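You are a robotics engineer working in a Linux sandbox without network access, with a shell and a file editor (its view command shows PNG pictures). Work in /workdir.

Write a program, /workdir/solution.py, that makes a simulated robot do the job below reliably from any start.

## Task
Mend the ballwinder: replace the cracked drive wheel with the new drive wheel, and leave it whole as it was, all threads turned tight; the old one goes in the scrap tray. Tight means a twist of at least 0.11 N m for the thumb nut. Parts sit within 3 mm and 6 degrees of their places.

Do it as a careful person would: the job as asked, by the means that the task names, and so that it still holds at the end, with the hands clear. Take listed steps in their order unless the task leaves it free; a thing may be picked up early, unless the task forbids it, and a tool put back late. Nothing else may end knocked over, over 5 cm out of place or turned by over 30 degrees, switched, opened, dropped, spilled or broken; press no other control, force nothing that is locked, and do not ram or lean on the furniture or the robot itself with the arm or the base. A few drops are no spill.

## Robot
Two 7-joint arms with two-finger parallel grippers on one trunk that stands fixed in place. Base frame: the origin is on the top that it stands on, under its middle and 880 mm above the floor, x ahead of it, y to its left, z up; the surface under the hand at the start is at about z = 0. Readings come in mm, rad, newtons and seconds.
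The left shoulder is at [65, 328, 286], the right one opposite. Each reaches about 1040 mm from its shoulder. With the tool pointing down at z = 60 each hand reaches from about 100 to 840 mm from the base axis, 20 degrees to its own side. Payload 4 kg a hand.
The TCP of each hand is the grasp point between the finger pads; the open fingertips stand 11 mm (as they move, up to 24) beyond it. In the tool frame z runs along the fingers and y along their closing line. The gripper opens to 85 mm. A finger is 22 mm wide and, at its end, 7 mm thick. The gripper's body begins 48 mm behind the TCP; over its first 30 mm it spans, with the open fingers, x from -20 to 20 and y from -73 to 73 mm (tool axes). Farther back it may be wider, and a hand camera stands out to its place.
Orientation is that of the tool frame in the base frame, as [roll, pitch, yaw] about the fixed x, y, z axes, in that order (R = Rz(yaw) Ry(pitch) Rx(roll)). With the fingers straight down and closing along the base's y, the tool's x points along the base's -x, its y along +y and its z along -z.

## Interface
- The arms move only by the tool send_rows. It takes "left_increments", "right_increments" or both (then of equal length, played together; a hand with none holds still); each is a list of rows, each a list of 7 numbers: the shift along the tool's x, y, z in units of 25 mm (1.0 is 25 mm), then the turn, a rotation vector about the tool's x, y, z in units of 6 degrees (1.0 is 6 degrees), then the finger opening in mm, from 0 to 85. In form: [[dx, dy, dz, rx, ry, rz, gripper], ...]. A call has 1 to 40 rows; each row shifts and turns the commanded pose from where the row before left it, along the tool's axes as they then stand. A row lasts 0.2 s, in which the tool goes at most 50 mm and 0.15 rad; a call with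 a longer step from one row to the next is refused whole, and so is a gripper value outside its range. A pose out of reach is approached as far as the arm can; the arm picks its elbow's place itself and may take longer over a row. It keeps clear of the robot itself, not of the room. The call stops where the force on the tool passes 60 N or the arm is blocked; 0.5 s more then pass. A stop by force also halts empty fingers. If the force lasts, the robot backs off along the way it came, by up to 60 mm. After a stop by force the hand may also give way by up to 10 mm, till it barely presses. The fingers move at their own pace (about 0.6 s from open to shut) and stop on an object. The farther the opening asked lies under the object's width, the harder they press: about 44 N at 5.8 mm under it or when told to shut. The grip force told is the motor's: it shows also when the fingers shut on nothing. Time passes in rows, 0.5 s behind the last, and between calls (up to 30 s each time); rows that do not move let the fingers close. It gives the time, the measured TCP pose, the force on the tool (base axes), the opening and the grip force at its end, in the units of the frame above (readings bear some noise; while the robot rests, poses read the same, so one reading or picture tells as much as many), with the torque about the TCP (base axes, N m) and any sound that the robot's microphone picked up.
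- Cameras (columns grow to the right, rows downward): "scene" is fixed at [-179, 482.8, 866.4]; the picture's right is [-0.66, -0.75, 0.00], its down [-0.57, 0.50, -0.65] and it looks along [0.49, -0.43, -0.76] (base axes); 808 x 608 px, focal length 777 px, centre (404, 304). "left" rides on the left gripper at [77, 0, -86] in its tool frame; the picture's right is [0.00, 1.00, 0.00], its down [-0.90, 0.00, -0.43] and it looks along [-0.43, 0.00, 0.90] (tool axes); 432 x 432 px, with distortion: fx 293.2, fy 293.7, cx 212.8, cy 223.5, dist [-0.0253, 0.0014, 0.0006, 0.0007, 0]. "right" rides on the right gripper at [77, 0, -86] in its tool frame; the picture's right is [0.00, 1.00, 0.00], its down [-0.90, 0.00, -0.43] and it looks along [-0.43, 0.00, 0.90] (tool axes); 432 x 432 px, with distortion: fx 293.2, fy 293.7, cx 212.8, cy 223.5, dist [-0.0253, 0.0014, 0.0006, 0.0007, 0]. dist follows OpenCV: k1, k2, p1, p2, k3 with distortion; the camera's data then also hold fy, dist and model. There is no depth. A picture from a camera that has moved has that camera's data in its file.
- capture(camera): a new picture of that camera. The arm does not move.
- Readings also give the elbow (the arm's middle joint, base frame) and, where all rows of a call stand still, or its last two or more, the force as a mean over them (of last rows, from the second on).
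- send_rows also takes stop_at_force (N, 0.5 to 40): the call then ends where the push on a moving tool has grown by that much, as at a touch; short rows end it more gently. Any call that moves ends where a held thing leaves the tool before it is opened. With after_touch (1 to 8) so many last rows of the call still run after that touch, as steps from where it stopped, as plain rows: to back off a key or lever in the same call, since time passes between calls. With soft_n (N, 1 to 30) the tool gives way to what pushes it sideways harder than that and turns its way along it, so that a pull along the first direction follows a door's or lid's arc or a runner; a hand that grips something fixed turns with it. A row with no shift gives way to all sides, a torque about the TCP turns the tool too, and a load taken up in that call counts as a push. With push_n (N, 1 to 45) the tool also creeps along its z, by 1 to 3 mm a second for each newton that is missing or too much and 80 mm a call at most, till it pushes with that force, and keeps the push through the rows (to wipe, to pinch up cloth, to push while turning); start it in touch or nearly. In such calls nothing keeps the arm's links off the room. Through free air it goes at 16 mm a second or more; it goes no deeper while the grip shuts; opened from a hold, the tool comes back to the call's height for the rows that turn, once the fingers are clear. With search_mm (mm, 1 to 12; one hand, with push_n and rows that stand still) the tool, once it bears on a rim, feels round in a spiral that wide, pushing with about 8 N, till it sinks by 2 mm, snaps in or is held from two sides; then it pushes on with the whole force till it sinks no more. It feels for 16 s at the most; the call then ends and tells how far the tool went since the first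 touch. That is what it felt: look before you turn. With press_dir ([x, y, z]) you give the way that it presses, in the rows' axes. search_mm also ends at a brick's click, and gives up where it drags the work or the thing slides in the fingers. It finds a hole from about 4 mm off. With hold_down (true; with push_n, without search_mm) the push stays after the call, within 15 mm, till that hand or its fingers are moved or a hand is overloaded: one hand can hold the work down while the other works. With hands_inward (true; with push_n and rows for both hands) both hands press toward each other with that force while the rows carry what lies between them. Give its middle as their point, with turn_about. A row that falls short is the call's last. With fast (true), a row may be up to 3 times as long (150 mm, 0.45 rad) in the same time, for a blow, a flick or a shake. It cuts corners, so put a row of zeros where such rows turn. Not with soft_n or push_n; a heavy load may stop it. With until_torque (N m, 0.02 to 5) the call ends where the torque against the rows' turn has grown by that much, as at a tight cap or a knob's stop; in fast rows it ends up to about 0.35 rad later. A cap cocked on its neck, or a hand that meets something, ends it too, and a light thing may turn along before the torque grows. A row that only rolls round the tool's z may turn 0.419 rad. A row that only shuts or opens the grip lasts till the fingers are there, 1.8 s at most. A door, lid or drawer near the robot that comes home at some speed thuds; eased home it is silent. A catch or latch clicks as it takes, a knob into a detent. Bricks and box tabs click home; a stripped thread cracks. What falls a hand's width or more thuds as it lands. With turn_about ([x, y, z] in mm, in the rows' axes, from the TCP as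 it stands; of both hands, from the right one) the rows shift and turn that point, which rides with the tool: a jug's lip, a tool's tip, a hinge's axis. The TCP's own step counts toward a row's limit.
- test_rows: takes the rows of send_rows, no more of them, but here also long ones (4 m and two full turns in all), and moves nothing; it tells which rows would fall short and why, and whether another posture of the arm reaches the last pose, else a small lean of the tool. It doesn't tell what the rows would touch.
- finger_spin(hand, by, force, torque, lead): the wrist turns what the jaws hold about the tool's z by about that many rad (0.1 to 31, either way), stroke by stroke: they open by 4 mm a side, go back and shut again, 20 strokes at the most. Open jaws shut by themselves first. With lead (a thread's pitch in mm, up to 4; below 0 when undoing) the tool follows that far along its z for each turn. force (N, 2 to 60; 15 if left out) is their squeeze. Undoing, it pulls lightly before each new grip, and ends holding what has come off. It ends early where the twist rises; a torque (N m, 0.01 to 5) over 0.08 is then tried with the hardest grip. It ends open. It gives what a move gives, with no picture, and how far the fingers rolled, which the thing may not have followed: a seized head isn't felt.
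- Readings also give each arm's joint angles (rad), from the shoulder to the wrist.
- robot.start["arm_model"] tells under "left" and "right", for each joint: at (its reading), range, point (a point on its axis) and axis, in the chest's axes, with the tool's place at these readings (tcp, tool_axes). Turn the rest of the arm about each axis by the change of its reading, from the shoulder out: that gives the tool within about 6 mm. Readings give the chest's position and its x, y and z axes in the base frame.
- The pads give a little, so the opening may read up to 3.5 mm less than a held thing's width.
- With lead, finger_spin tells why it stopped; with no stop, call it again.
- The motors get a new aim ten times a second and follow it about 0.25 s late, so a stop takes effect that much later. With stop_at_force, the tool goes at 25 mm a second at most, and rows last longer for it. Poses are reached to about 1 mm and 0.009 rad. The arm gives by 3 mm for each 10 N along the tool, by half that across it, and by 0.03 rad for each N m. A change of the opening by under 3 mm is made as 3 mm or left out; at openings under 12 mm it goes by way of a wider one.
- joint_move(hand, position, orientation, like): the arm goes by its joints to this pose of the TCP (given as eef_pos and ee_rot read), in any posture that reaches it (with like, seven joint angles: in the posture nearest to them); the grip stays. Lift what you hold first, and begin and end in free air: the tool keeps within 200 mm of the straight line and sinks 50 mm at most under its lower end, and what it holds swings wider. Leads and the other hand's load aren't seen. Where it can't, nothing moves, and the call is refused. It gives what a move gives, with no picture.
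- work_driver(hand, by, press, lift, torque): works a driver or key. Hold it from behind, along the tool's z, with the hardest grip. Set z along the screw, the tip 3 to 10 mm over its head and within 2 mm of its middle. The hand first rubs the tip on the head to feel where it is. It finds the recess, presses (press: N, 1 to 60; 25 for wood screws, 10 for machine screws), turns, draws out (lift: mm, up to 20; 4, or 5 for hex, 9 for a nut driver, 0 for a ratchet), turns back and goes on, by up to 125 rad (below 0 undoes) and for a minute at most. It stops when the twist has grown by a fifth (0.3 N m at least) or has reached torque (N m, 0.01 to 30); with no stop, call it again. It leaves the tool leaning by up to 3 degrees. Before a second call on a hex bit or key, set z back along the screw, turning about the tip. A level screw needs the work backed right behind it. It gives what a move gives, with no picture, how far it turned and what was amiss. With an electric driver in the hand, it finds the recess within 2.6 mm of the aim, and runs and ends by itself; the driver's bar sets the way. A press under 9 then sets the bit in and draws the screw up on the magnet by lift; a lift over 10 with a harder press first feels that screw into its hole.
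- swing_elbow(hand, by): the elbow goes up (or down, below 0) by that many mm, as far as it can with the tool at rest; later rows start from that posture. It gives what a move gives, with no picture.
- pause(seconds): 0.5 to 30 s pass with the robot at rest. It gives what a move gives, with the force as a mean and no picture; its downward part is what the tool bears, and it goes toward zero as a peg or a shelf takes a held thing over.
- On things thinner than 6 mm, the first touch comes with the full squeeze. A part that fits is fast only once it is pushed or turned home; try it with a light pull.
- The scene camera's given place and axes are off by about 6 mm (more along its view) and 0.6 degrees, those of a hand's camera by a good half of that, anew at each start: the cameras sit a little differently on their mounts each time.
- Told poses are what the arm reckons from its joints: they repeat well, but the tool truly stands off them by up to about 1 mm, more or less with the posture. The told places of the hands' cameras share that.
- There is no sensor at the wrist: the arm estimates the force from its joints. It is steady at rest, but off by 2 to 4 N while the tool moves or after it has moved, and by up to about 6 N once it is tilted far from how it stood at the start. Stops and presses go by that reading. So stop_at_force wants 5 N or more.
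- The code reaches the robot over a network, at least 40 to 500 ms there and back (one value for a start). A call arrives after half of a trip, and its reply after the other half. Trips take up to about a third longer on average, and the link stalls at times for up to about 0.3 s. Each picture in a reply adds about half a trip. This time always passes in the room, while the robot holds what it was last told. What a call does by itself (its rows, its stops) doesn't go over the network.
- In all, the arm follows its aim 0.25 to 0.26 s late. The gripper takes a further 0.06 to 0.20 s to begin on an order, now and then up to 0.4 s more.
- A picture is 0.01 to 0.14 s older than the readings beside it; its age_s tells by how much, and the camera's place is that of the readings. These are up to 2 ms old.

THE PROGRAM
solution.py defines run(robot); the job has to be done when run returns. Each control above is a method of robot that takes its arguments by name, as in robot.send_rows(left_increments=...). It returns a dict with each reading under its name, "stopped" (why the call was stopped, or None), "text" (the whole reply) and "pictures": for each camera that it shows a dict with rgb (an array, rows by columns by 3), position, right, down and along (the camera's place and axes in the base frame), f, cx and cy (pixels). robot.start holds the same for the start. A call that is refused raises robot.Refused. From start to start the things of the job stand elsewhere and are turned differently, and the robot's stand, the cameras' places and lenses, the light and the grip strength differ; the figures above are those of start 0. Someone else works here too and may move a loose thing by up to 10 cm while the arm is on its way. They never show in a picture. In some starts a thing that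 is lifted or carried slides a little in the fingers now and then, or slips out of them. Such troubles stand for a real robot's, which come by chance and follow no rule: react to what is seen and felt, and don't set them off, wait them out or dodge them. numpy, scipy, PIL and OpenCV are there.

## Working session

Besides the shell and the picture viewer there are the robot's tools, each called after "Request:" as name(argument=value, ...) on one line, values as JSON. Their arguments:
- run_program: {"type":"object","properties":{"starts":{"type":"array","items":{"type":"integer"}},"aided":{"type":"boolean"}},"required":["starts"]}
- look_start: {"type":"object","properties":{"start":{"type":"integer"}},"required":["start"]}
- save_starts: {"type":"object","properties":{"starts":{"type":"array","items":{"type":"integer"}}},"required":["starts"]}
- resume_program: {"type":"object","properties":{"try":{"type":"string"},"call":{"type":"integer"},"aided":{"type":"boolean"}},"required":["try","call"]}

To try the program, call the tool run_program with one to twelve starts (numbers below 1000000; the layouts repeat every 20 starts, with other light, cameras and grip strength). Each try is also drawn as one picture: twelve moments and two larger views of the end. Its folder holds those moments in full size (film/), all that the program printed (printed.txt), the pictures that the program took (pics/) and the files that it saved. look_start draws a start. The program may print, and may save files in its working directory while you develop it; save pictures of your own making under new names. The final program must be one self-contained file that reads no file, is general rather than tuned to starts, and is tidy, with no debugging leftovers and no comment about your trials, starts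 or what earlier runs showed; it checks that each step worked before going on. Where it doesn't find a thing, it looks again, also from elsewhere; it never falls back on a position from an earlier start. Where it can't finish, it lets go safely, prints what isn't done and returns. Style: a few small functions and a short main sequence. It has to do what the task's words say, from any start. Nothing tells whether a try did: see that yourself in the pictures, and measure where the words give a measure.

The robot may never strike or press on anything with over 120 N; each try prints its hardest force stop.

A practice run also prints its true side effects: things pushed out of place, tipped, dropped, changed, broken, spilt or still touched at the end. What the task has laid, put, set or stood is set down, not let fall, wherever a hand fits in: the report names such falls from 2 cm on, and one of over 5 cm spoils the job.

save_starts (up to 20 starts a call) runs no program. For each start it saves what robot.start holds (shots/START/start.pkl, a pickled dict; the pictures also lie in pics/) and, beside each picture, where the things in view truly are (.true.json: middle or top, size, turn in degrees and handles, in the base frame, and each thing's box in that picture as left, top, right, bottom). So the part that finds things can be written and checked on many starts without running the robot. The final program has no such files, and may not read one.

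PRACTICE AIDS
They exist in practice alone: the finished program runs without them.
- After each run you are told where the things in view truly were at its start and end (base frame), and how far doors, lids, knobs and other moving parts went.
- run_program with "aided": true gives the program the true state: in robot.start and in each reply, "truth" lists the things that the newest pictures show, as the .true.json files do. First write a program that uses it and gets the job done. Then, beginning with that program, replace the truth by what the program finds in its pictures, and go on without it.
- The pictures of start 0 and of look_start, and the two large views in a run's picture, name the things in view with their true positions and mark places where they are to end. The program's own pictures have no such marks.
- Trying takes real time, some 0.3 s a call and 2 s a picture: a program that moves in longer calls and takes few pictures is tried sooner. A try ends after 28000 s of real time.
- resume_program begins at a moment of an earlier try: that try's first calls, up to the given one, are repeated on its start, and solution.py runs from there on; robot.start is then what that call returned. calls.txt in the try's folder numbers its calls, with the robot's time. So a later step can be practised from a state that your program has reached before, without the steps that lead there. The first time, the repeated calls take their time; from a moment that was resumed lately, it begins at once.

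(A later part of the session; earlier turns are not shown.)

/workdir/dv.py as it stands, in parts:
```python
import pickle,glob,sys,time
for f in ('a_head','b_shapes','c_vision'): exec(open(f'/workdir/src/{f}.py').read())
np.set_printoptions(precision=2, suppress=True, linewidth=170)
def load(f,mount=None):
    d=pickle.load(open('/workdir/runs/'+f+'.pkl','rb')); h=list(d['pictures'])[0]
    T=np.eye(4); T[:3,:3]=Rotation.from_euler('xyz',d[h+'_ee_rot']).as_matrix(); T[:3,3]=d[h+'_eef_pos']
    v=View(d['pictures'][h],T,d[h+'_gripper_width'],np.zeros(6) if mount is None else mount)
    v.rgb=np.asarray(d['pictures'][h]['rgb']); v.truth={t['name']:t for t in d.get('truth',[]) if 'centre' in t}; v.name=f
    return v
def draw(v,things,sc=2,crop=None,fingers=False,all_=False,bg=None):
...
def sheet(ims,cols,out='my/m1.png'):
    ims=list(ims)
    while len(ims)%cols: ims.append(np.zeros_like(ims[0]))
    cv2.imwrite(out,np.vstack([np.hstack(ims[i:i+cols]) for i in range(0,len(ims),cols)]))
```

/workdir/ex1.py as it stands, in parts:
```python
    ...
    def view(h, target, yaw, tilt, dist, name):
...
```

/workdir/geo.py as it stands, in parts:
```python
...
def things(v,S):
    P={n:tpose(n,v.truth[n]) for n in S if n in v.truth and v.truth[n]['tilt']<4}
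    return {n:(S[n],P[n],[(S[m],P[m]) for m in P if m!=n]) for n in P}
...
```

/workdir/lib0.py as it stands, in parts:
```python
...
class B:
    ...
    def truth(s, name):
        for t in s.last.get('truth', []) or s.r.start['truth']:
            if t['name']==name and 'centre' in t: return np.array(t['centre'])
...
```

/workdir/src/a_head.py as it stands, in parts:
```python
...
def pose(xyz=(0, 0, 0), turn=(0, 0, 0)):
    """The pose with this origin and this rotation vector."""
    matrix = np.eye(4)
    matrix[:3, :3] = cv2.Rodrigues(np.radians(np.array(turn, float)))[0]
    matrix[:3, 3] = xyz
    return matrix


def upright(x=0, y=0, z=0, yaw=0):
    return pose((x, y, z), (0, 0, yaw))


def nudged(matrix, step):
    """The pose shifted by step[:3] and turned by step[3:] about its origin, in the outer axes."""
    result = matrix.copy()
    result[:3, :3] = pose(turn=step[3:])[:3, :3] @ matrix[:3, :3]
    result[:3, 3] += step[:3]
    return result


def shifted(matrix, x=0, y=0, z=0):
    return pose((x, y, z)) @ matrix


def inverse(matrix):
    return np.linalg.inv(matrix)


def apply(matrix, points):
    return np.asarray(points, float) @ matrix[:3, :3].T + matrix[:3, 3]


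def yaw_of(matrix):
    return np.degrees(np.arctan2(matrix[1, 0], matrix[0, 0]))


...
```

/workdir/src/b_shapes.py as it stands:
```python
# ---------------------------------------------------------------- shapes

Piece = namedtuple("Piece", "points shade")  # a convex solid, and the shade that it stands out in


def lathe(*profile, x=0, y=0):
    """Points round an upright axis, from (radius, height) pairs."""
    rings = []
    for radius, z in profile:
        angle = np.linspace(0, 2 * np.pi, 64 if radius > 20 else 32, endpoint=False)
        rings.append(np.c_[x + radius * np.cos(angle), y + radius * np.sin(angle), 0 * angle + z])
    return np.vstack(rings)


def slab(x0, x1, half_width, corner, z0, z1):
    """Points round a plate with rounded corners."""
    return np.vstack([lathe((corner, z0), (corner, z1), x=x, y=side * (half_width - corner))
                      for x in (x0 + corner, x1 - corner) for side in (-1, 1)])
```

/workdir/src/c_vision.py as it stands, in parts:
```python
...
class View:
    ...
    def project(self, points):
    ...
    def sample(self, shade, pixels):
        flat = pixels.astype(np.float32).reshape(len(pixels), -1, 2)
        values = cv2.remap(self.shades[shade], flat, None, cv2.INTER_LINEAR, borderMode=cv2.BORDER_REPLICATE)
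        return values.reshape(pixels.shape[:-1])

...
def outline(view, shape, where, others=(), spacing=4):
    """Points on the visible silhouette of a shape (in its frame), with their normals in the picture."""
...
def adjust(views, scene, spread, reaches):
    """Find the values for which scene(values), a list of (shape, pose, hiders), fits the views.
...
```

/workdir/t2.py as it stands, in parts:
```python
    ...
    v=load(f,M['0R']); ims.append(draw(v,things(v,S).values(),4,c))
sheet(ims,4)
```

View /workdir/my/m1.png

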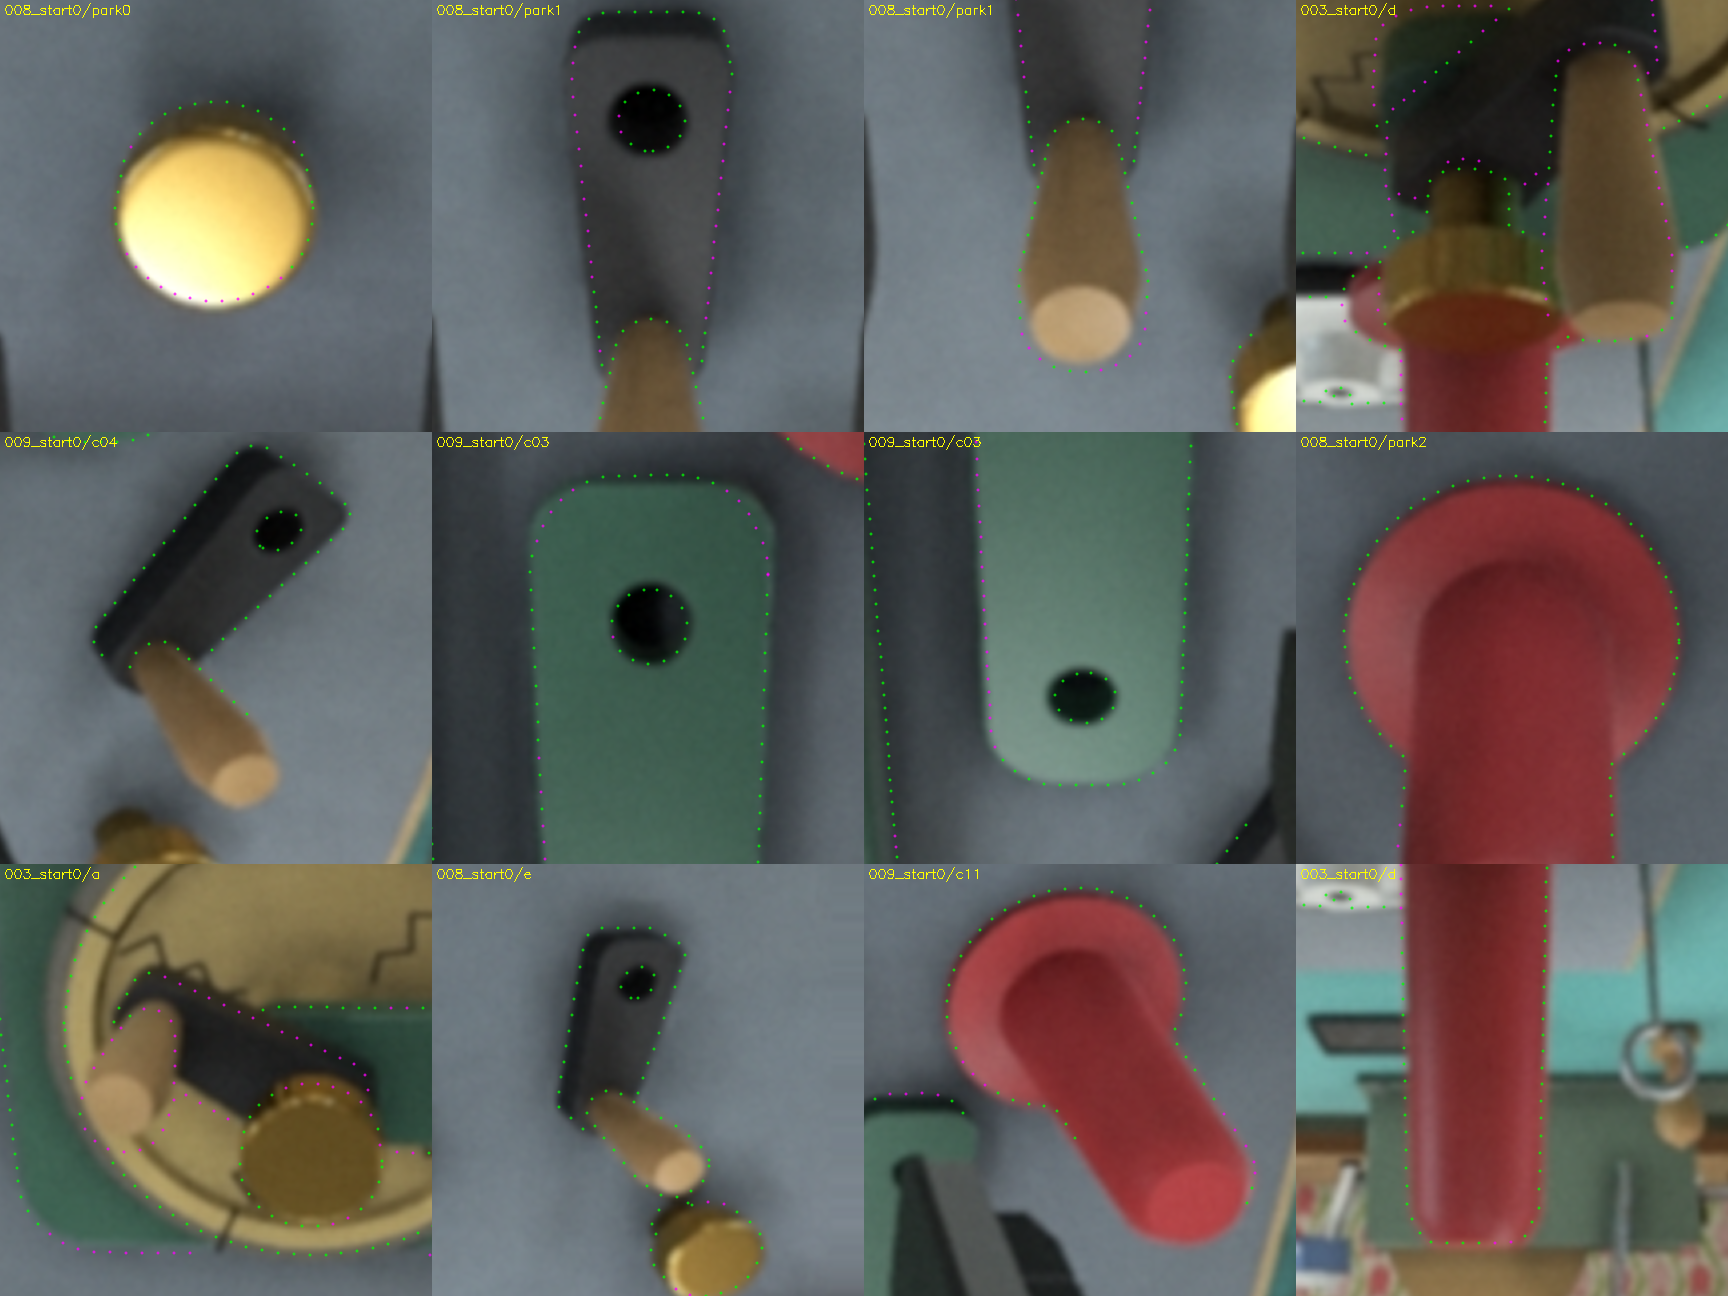

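```bash
cd /workdir; cp G.pkl G1.pkl; cp M.pkl M1.pkl; cat > alt.py <<'EOF'
_en=edges_near
def edges_near(view,line,where,reach):
    f,w=_en(view,line,where,reach)
    if not hasattr(view,'sm'): view.sm=cv2.GaussianBlur(view.rgb.astype(np.float32),(0,0),0.7)
    steps=np.arange(-3,3.1,0.25); n=line.normals[:,None]
    ac=f[:,None]+steps[:,None]*n
    prof=np.mean([cv2.remap(view.sm,(ac+k*n[...,::-1]*(1,-1)).astype(np.float32),None,cv2.INTER_LINEAR,borderMode=cv2.BORDER_REPLICATE) for k in (-1.5,0,1.5)],0)
    d=prof[:,2:5].mean(1)-prof[:,-5:-2].mean(1)
    al=np.einsum('nkc,nc->nk',prof-prof[:,-5:-2].mean(1)[:,None],d)/(np.sum(d*d,1)[:,None]+1e-6)
    off=np.clip(al[:,3:-3],0,1).mean(1)*4.75-2.375
    return f+np.clip(off,-1.5,1.5)[:,None]*line.normals,w
EOF
sed "s/^from scipy.sparse.*/exec(open('alt.py').read())/; s/^pickle.dump.*//" geo2.py > geo3.py; python3 geo3.py "[3,3,2]"
```

```text
3 12031 0.6437835180879006 0.4065826531811938
3 12088 0.40949706231300365 0.4092738041976821
2 11793 0.3908100687643241 0.388234958872331
{'base_z': 18.7, 'base_c': 22.2, 'base_x0': -80.0, 'base_x1': 150.0, 'base_w': 72.0, 'rim_r': 59.2, 'rim_z': 12.3, 'nrim_r': 59.4, 'nrim_z': 12.1, 'bore_r': 5.1, 'fl_r': 29.2, 'fl_z': 5.3, 'cb_r': 16.5, 'cb_z': 9.9, 'cm_r': 12.7, 'cm_z': 84.4, 'ct_r': 9.3, 'ct_z': 90.0, 'br_x0': -18.0, 'br_x1': 95.0, 'br_w': 15.7, 'br_c': 12.2, 'br_h0': 5.1, 'br_h1': 5.2, 'ck_x0': -10.6, 'ck_x1': 45.8, 'ck_w': 8.5, 'ck_c': 5.0, 'ck_z': 12.3, 'kn_x': 38.4, 'kn_r0': 5.0, 'kn_r1': 8.0, 'kn_z1': 41.8, 'kn_r2': 6.8, 'kn_z2': 50.0, 'ck_h': 4.8, 'nut_r': 13.6, 'nut_z0': 13.1, 'nut_z1': 21.9, 'nut_rt': 13.2, 'col_r': 12.0, 'col_z0': 30.0, 'col_z1': 52.0, 'base_z0': 4.8, 'base_ch': 1.0, 'ck_w1': 7.8, 'ck_wa': 11.0, 'neck_r': 6.5, 'ck_hz': 11.9, 'br_hx': 76.7, 'fl_z0': 1.3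, 'br_hx0': -0.0, 'ck_hx': 1.3}
0R [ 1.52 -1.52  5.43 -0.23  0.22 -0.11]
1R [-2.74 -1.99 -1.34 -0.08 -0.09  0.1 ]
2R [-1.84  0.73 -1.77  0.11  0.05 -0.08]
5R [ 2.48  0.15  5.14 -0.66  0.51  0.31]
14R [-0.55 -2.65 -0.04 -0.49  0.16 -0.08]
1L [-2.05  2.47  0.54 -0.19  0.06  0.2 ]
2L [ 0.03  1.    4.49 -0.2   0.1  -0.04]
5L [ 1.08  1.16  1.81 -0.02  0.04 -0.05]
14L [-0.54  1.79  1.45  0.45  0.43 -0.16]
ballwinder base 0 3728 med abs 0.64  <1.5: 0.84
cracked drive wheel 0 1870 med abs 0.28  <1.5: 0.96
drive wheel 0 1849 med abs 0.15  <1.5: 0.97
drive wheel 1 195 med abs 0.34  <1.5: 0.98
winder cone 0 1155 med abs 0.34  <1.5: 0.97
winder cone 1 530 med abs 0.45  <1.5: 0.93
winder bridge 0 1073 med abs 0.50  <1.5: 0.90
winder bridge 1 48 med abs 0.27  <1.5: 1.00
winder bridge 2 42 med abs 0.17  <1.5: 1.00
winder crank 0 475 med abs 0.61  <1.5: 0.86
winder crank 1 370 med abs 0.48  <1.5: 0.92
winder crank 2 34 med abs 0.11  <1.5: 0.94
thumb nut 0 411 med abs 0.72  <1.5: 0.81
thumb nut 1 13 med abs 0.37  <1.5: 1.00
```

```bash
cd /workdir; python3 - <<'EOF'
s=open('src/b_shapes.py').read()
s=s[:s.index('def slab')]+'''def slab(x0, x1, half_width, corner, z0, z1):
    """Points round a plate with rounded corners."""
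    points = np.vstack([lathe((corner, z0), (corner, z1), x=x, y=side * (half_width - corner))
                        for x in (x0 + corner, x1 - corner) for side in (-1, 1)])
    rim = points[cv2.convexHull(points[:, :2].astype(np.float32), returnPoints=False).ravel(), :2]
    return np.vstack([np.c_[rim, np.full(len(rim), z)] for z in (z0, z1)])


BOARD = 12        # height of the repair board's face
TRAY_FLOOR = 4    # above the board
POST = 77         # from the spindle to the cone's post
PITCH = 1.0       # of the spindle's thread
FINGERTIP = 23.5  # how far the closed fingers reach beyond the TCP


class Thing:
    """A thing of the job: its shape, how it is gripped, its seat on the base, and where it is now."""

    def __init__(self, name, shape, repeat=0, seat=None, pinch=None, width=0):
        self.name, self.shape, self.seat, self.width = name, shape, seat, width
        self.repeat = repeat  # the turn after which it looks the same; 0 for a round thing
        self.pinch = pinch    # where the fingertips go, in its own frame
        self.pose = None


def wheel(name):
    return Thing(name, [Piece(lathe((59.4, 12.2)), "light"), Piece(lathe((5, 26)), "hole"),
                        Piece(lathe((65, 0), (65, 11)), None), Piece(lathe((15, 0), (15, 26)), None)],
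                 seat=upright(z=26), pinch=(0, 0, 13), width=29.3)


class Bench:
    """All the things of the job."""

    def __init__(self):
        self.base = Thing("base", [
            Piece(slab(-80, 150, 72, 22, 5, 19), "green"),
            Piece(lathe((4.5, 20), (4.5, 75), (3, 88)), None),
            Piece(lathe((12, 20), (12, 52), x=POST), None),
            Piece(lathe((5, 52), (5, 88), x=POST), None),
            Piece(lathe((13, 20), (13, 119), x=130, y=50), None)], repeat=360)
        self.tray = Thing("scrap tray", [Piece(slab(-90, 90, 90, 10, 0, 26), "red")], repeat=90)
        self.old_wheel, self.new_wheel = wheel("cracked wheel"), wheel("new wheel")
        self.bridge = Thing("bridge", [
            Piece(slab(-56.5, 56.5, 15.7, 11, 0, 10), "green"),
            Piece(lathe((5, 10), x=-POST / 2), "hole"), Piece(lathe((5, 10), x=POST / 2), "hole")],
            repeat=180, seat=upright(POST / 2, 0, 52), pinch=(0, 0, 2), width=32)
        self.cone = Thing("cone", [
            Piece(lathe((29.3, 1.4), (29.3, 5)), "red"),
            Piece(lathe((16.3, 10), (12.6, 84.5), (9.3, 90)), "red")],
            seat=upright(POST, 0, 62), pinch=(0, 0, 42), width=29.2)
        self.crank = Thing("crank", [
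            Piece(np.vstack([slab(-11.7, -2.3, 11, 4.7, 0, 12.2), slab(35, 44.4, 7.7, 4.7, 0, 12.2)]), "dark"),
            Piece(lathe((5.4, 12.2), (8.2, 42), (7.4, 50), x=37.1), "yellow"),
            Piece(lathe((4.6, 12)), "hole")],
            repeat=360, seat=upright(z=62), pinch=(12, 0, 3), width=22)
        self.nut = Thing("thumb nut", [
            Piece(lathe((13.9, 13.2), (13.9, 22), (13.2, 23)), "yellow"),
            Piece(lathe((6.6, 0), (6.6, 13.2)), "yellow")],
            seat=upright(z=75), pinch=(0, 0, 11), width=28)
        self.things = [self.base, self.tray, self.old_wheel, self.new_wheel,
                       self.bridge, self.cone, self.crank, self.nut]

    def around(self, *left_out):
        """The shapes and poses of the things whose place is known."""
        return [(thing.shape, thing.pose) for thing in self.things
                if thing.pose is not None and thing not in left_out]

    def seat_of(self, thing):
        return self.base.pose @ thing.seat

    def overlap(self, points, margin, *left_out):
        """How far the deepest of the points (sets x points x 3) lies under the tops of the things."""
        cell, corner = 2, np.array([-100, -800])
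        tops = np.full((800, 450), BOARD, np.float32)
        solids = [apply(where, piece.points) for shape, where in self.around(*left_out) for piece in shape]
        for solid in sorted(solids, key=lambda solid: solid[:, 2].max()):
            cells = np.round((solid[:, :2] - corner) / cell).astype(np.int32)
            cv2.fillConvexPoly(tops, cv2.convexHull(cells), float(solid[:, 2].max()))
        tops = cv2.dilate(tops, cv2.getStructuringElement(cv2.MORPH_ELLIPSE, (margin + 1, margin + 1)))
        cells = np.clip(np.round((points[..., :2] - corner) / cell).astype(int), 0, (449, 799))
        return np.max(tops[cells[..., 1], cells[..., 0]] - points[..., 2], axis=-1)


'''
open('src/b_shapes.py','w').write(s)
EOF
cat > src/d_find.py <<'EOF'
def fit_pose(views, shape, guess, others, spread=(6, 6, 0.01, 0.01, 0.01, 6), reaches=(7, 4, 2.5)):
    """The pose near the guess that fits the views, and the share of the outline that is met."""
    step, share = adjust(views, lambda step: [(shape, nudged(guess, step), others)], spread, reaches)
    return nudged(guess, step), share


def candidates(view, shape, guess, others, radius, turns):
    """The likeliest poses within the radius of the guess, turned about the upright by the turns."""
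    def grid(reach, step):
        marks = np.arange(-int(reach / step), int(reach / step) + 1) * step
        return np.array([(x, y, 0) for x in marks for y in marks], float)

    offsets, hits = grid(min(radius, 32), 4), []
    for tile in grid(radius + 31, 64):
        for turn in turns:
            where = nudged(guess, np.r_[tile, 0, 0, turn])
            line = outline(view, shape, where, others, spacing=7)
            if len(line.points) < 6:
                continue
            pixels = view.project(apply(where, line.points) + offsets[:, None])
            score = np.zeros(len(offsets))
            for shade in set(line.shades):
                chosen = line.shades == shade
                spots, across = pixels[:, chosen], 3 * line.normals[chosen]
                contrast = view.sample(shade, spots - across) - view.sample(shade, spots + across)
                score += np.tanh(contrast / (10 * EDGE_FLOOR[shade])).sum(axis=1)
            hits.append((score.max() / (len(line.points) + 6), shifted(where, *offsets[score.argmax()])))
    return [where for _, where in sorted(hits, key=lambda hit: -hit[0])[:5]]


def search(view, shape, guess, others, radius, repeat):
    """The best fit of a shape within the radius of the guess, at any turn, and the share that is met."""
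    turns = np.arange(-repeat / 2, repeat / 2, 6) if repeat else [0]
    fits = [fit_pose([view], shape, where, others)
            for where in candidates(view, shape, guess, others, radius, turns)]
    return max(fits, key=lambda fit: fit[1], default=(guess, 0.0))


EOF
sed -i "s/('a_head','b_shapes','c_vision')/('a_head','b_shapes','c_vision','d_find')/" dv.py
cat > t3.py <<'EOF'
exec(open('dv.py').read())
M=pickle.load(open('M.pkl','rb'))
def calib(views,things,hid):
    mount=views[0].mount; m0=mount.copy(); P=things[0].pose
    def scene(v):
        mount[:]=v[:6]
        W=nudged(P,np.r_[v[6:8],0,0,0,v[8]])@inverse(P)
        ps=[(t.shape,W@t.pose) for t in things+hid]
        return [(s,p,[o for o in ps if o[0] is not s]) for s,p in ps[:len(things)]]
    v,share=adjust(views,scene,np.r_[[3,3,3,.4,.4,.4],10,10,3]*2.5,(10,7,5,3,2))
    return scene(v)[0][1],share
for s in (1,2,5,14):
    t0=time.time()
    b=Bench(); m=np.zeros(6); v=load('014_start%d/s_r'%s,m)
    sp=np.array(v.truth['cracked drive wheel']['centre'])
    c,sh=search(v,b.cone.shape,upright(280,80,74),[],260,0)
    print('cone',c[:3,3]-sp-[0,77,0],sh,time.time()-t0)
    parts=[b.old_wheel,b.bridge,b.cone]
    whole=[Piece(apply(pose((-POST,0,0))@t.seat,p.points),p.shade) for t in parts for p in t.shape if p.shade!='hole']+[Piece(apply(pose((-POST,0,0)),p.points),p.shade) for p in b.base.shape]
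    W,sh=search(v,whole,upright(*c[:2,3],BOARD),[],8,360); W=W@pose((-POST,0,0))
    print('winder',W[:3,3]-sp,yaw_of(W),sh,time.time()-t0)
    b.base.pose=W
    for t in parts+[b.nut]: t.pose=b.seat_of(t)
    vs=[load('014_start%d/cal%d'%(s,i),m) for i in range(3)]
    W,sh=calib(vs+[v],[b.base]+parts,[b.nut])
    print('cal',W[:3,3]-sp,yaw_of(W),sh,m,m-M['%dR'%s],time.time()-t0)
    b.base.pose=W
    for t in parts+[b.nut]: t.pose=b.seat_of(t)
    k,sh=search(vs[1],b.crank.shape,b.seat_of(b.crank),b.around(),0,360); print('crank',k[:3,3]-sp,yaw_of(k),sh)
    k,sh=fit_pose(vs,b.crank.shape,b.seat_of(b.crank)@upright(yaw=yaw_of(k)-yaw_of(W)),b.around(),(.01,.01,.01,.01,.01,6)); print('crank',yaw_of(k),sh)
    T,sh=search(vs[1],b.tray.shape,W@upright(-280,-100),b.around(),150,90); print('tray',T[:2,3]-v.truth['scrap tray']['centre'][:2],yaw_of(T),sh,time.time()-t0)
    v2=load('014_start%d/tray'%s,m)
    T,sh=search(v2,b.tray.shape,W@upright(-280,-100),b.around(),150,90); print('tray',T[:2,3]-v.truth['scrap tray']['centre'][:2],yaw_of(T),sh,time.time()-t0)
    for f in ('cone0','cone4','cone5'):
        v2=load('014_start%d/%s'%(s,f),m); tc=v2.truth['winder cone']; g=upright(*tc['centre'][:2],tc['foot_top_z'][0])
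        k,sh=fit_pose([v2],b.cone.shape,g,[]); print(f,k[:3,3]-g[:3,3],sh,end=' | ')
    m=np.zeros(6); v=load('014_start%d/s_l'%s,m); tw=np.array(v.truth['drive wheel']['centre'])
    w,sh=search(v,b.new_wheel.shape,upright(300,380,BOARD),b.around(),230,0); print('\nwheel',w[:2,3]-tw[:2],sh,time.time()-t0)
    b.new_wheel.pose=w
    vs=[load('014_start%d/%s'%(s,i),m) for i in ('s_l','lcal0','lcal1')]
    w,sh=calib(vs,[b.new_wheel],[]); print('lcal',w[:2,3]-tw[:2],sh,m,m-M['%dL'%s])
    for f in ('w0','w1','w4'):
        v2=load('014_start%d/%s'%(s,f),m); tc=v2.truth['drive wheel']; g=upright(*tc['centre'][:2],12)
        k,sh=fit_pose([v2],b.new_wheel.shape,g,[],(5,5,5,.01,.01,.01)); print(f,k[:3,3]-g[:3,3],sh,end=' | ')
    print('\n')
EOF
python3 t3.py; python3 - <<'EOF'
import json,glob,numpy as np
for s in range(20):
    T={}
    for f in glob.glob(f'/workdir/shots/{s}/**/*.true.json',recursive=True):
        j=json.load(open(f)); j=j if isinstance(j,list) else j.get('things',j)
        for t in j:
            if 'centre' in t: T[t['name']]=np.array(t['centre'])
    sp=T.get('cracked drive wheel')
    print(s,sp[:2],(T['drive wheel']-sp)[:2] if 'drive wheel' in T else None,end='; ')
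EOF
```

```text
cone [ 2.85 -2.62 23.  ] 1.0 0.39554452896118164
winder [  3.39  -2.33 -39.  ] 90.03844768034747 0.9398148148148148 1.4608588218688965
cal [ -0.71  -0.52 -39.  ] 90.04566859487169 0.9402420574886535 [-2.32 -1.66 -1.46 -0.06 -0.23  0.01] [ 0.33  0.26 -0.26 -0.   -0.1  -0.17] 2.3161823749542236
crank [-0.7  -1.89 23.  ] -119.99567761485308 0.975609756097561
crank -119.64453247470571 0.6791044776119403
tray [-0.1  -7.28] 90.04895058033489 0.9772727272727273 6.524960041046143
tray [-0.85 -2.2 ] 90.33082688940343 0.7350427350427351 10.174049854278564
cone0 [-0.31 -1.35  0.  ] 0.8955223880597015 | cone4 [-0.69 -1.17  0.  ] 0.7014925373134329 | cone5 [-0.69 -1.33  0.  ] 0.8484848484848485 | 
wheel [-2.63 -3.15] 1.0 11.358234643936157
lcal [-0.63  0.67] 1.0 [-1.57  2.1   1.13 -0.27  0.13  0.04] [ 0.58 -0.01  0.87 -0.06  0.05 -0.18]
w0 [-0.65  0.61 -0.36] 1.0 | w1 [-0.43  0.64 -0.26] 1.0 | w4 [-0.88  0.62 -0.58] 1.0 | 

cone [ 1.67  0.37 23.  ] 1.0 0.37377500534057617
winder [  1.28   0.51 -39.  ] 90.20289856276872 0.9715639810426541 1.4373602867126465
cal [ -0.09   0.97 -39.  ] 90.1297150221719 0.9665399239543726 [-2.55  1.23 -2.6   0.26  0.18 -0.04] [-0.73  0.39 -0.69  0.15  0.13  0.05] 2.3319711685180664
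crank [-0.78  0.4  23.  ] -118.82573537479574 1.0
crank -119.7111428506015 0.75
0 [254.  80.] [ 53. 260.]; 1 [204. 130.] [ 62. 248.]; 2 [254. -70.] [ 94. 325.]; 3 [254. -20.] [ 21. 277.]; 4 [254.  30.] [ 68. 263.]; 5 [204.  30.] [ 29. 280.]; 6 [254.  30.] [105. 283.]; 7 [254. -70.] [ 70. 343.]; 8 [254.  30.] [ 25. 235.]; 9 [254. -20.] [ 68. 327.]; 10 [254.  30.] [ 86. 324.]; 11 [254.  30.] [ 55. 277.]; 12 [254.  30.] [103. 323.]; 13 [254.  30.] [ 70. 297.]; 14 [254.  80.] [100. 353.]; 15 [254.  30.] [ 94. 299.]; 16 [254.  30.] [ 76. 305.]; 17 [254.  30.] [103. 291.]; 18 [254.  30.] [ 36. 276.]; 19 [254.  30.] [ 21. 263.]; Traceback (most recent call last):
  File "/workdir/t3.py", line 31, in <module>
    T,sh=search(vs[1],b.tray.shape,W@upright(-280,-100),b.around(),150,90); print('tray',T[:2,3]-v.truth['scrap tray']['centre'][:2],yaw_of(T),sh,time.time()-t0)
                                                                                                 ~~~~~~~^^^^^^^^^^^^^^
KeyError: 'scrap tray'
```

```bash
cd /workdir; python3 - <<'EOF'
s=open('src/b_shapes.py').read()
s=s.replace('''[Piece(slab(-90, 90, 90, 10, 0, 26), "red")], repeat=90)''','''[
            Piece(np.vstack([slab(-86, 86, 86, 10, 0, 1), slab(-90, 90, 90, 12, 23, 26)]), "red")], repeat=90)''')
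open('src/b_shapes.py','w').write(s)
s=open('t3.py').read()
s=s.replace("v.truth['scrap tray']['centre'][:2]","(sp[:2]+[106,-285])")
s=s.replace("for s in (1,2,5,14)","ims=[]\nfor s in (1,2,5,14)")
s=s.replace("    for f in ('cone0','cone4','cone5'):","    ims.append(draw(v2,[(b.tray.shape,T,[])],1,fingers=True)); ims.append(draw(vs[0],[(b.tray.shape,T,[])],1,fingers=True)); ims.append(draw(load('014_start%d/cone1'%s,m),[],1,fingers=True))\n    for f in ('cone0','cone4','cone5'):")
s+="sheet(ims,4)\n"
open('t3.py','w').write(s)
EOF
python3 t3.py | grep -v '^cone \|^winder\|^crank \['
```

```text
cal [ -0.71  -0.52 -39.  ] 90.04566859487169 0.9402420574886535 [-2.32 -1.66 -1.46 -0.06 -0.23  0.01] [ 0.33  0.26 -0.26 -0.   -0.1  -0.17] 1.8807735443115234
crank -119.64453247470571 0.6791044776119403
tray [-1.27 -3.17] 90.38271777490434 1.0 5.363195180892944
tray [-0.95  1.97] 90.12296532032252 0.9145299145299145 7.793696641921997
cone0 [-0.31 -1.35  0.  ] 0.8955223880597015 | cone4 [-0.69 -1.17  0.  ] 0.7014925373134329 | cone5 [-0.69 -1.33  0.  ] 0.8484848484848485 | 
wheel [-2.63 -3.15] 1.0 8.593180179595947
lcal [-0.63  0.67] 1.0 [-1.57  2.1   1.13 -0.27  0.13  0.04] [ 0.58 -0.01  0.87 -0.06  0.05 -0.18]
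w0 [-0.65  0.61 -0.36] 1.0 | w1 [-0.43  0.64 -0.26] 1.0 | w4 [-0.88  0.62 -0.58] 1.0 | 

cal [ -0.09   0.97 -39.  ] 90.1297150221719 0.9665399239543726 [-2.55  1.23 -2.6   0.26  0.18 -0.04] [-0.73  0.39 -0.69  0.15  0.13  0.05] 1.4545173645019531
crank -119.7111428506015 0.75
tray [-0.09 -1.44] 90.51986238973363 1.0 4.132951259613037
tray [-0.2   2.39] 90.22701982785485 0.9826086956521739 6.659559488296509
cone0 [-0.08  0.65  0.  ] 0.9701492537313433 | cone4 [-0.38  0.97  0.  ] 0.7164179104477612 | cone5 [0.15 1.04 0.  ] 0.9365079365079365 | 
wheel [-0.13 -5.95] 1.0 7.454644203186035
lcal [-0.25 -0.78] 1.0 [-0.3   0.28  5.07 -0.26  0.13  0.08] [-0.55 -0.4   0.82  0.01  0.09 -0.01]
w0 [-0.34 -0.89 -0.51] 1.0 | w1 [ 0.14 -0.53 -0.5 ] 1.0 | w4 [-0.24 -0.8  -0.31] 1.0 | 

cal [ -0.31  -1.13 -39.  ] 90.22145103839134 0.9453471196454948 [ 3.92  0.7   4.93 -0.59  0.22 -0.17] [ 1.05  0.37 -0.22  0.03 -0.17 -0.49] 1.4693622589111328
crank -118.67904807449175 0.8285714285714286
tray [ 0.63 -3.19] 90.47931926154412 1.0 4.193878889083862
tray [0.06 1.03] 90.29116565999206 1.0 6.534559726715088
cone0 [ 0.22 -1.63  0.  ] 0.8285714285714286 | cone4 [-0.5  -1.37  0.  ] 0.7246376811594203 | cone5 [-0.38 -1.33  0.  ] 0.9242424242424242 | 
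wheel [-0.24 -2.54] 1.0 7.7852349281311035
lcal [-1.43  0.94] 1.0 [ 2.32  0.6   3.19 -0.15  0.07 -0.06] [ 1.24 -0.59  1.55 -0.14 -0.03 -0.01]
w0 [-1.2   0.89 -0.97] 1.0 | w1 [-0.73  1.42 -1.23] 1.0 | w4 [-1.89  1.   -0.84] 1.0 | 

cal [  0.98   0.89 -39.  ] 89.98571285697071 0.953125 [-0.06 -2.65 -1.11 -0.45  0.08  0.21] [ 0.21 -0.02 -1.03  0.04  0.02  0.3 ] 2.410400629043579
crank -120.02275858357922 0.746268656716418
tray [ 0.43 -1.45] 90.35202755012395 1.0 5.812812805175781
tray [0.19 2.74] 90.32047506196999 0.9913793103448276 8.872673749923706
cone0 [1.45 1.15 0.  ] 1.0 | cone4 [ 0.75  1.48 -0.  ] 0.9565217391304348 | cone5 [0.69 1.15 0.  ] 0.953125 | 
wheel [2.8  0.55] 1.0 9.473294734954834
lcal [-1.69 -0.85] 1.0 [0.07 0.79 1.22 0.5  0.49 0.  ] [ 0.48 -0.87  0.07  0.05  0.07  0.04]
w0 [-1.52 -0.86 -0.01] 1.0 | w1 [-1.62 -1.24  0.01] 1.0 | w4 [-0.97 -0.7   0.03] 1.0 | 
```

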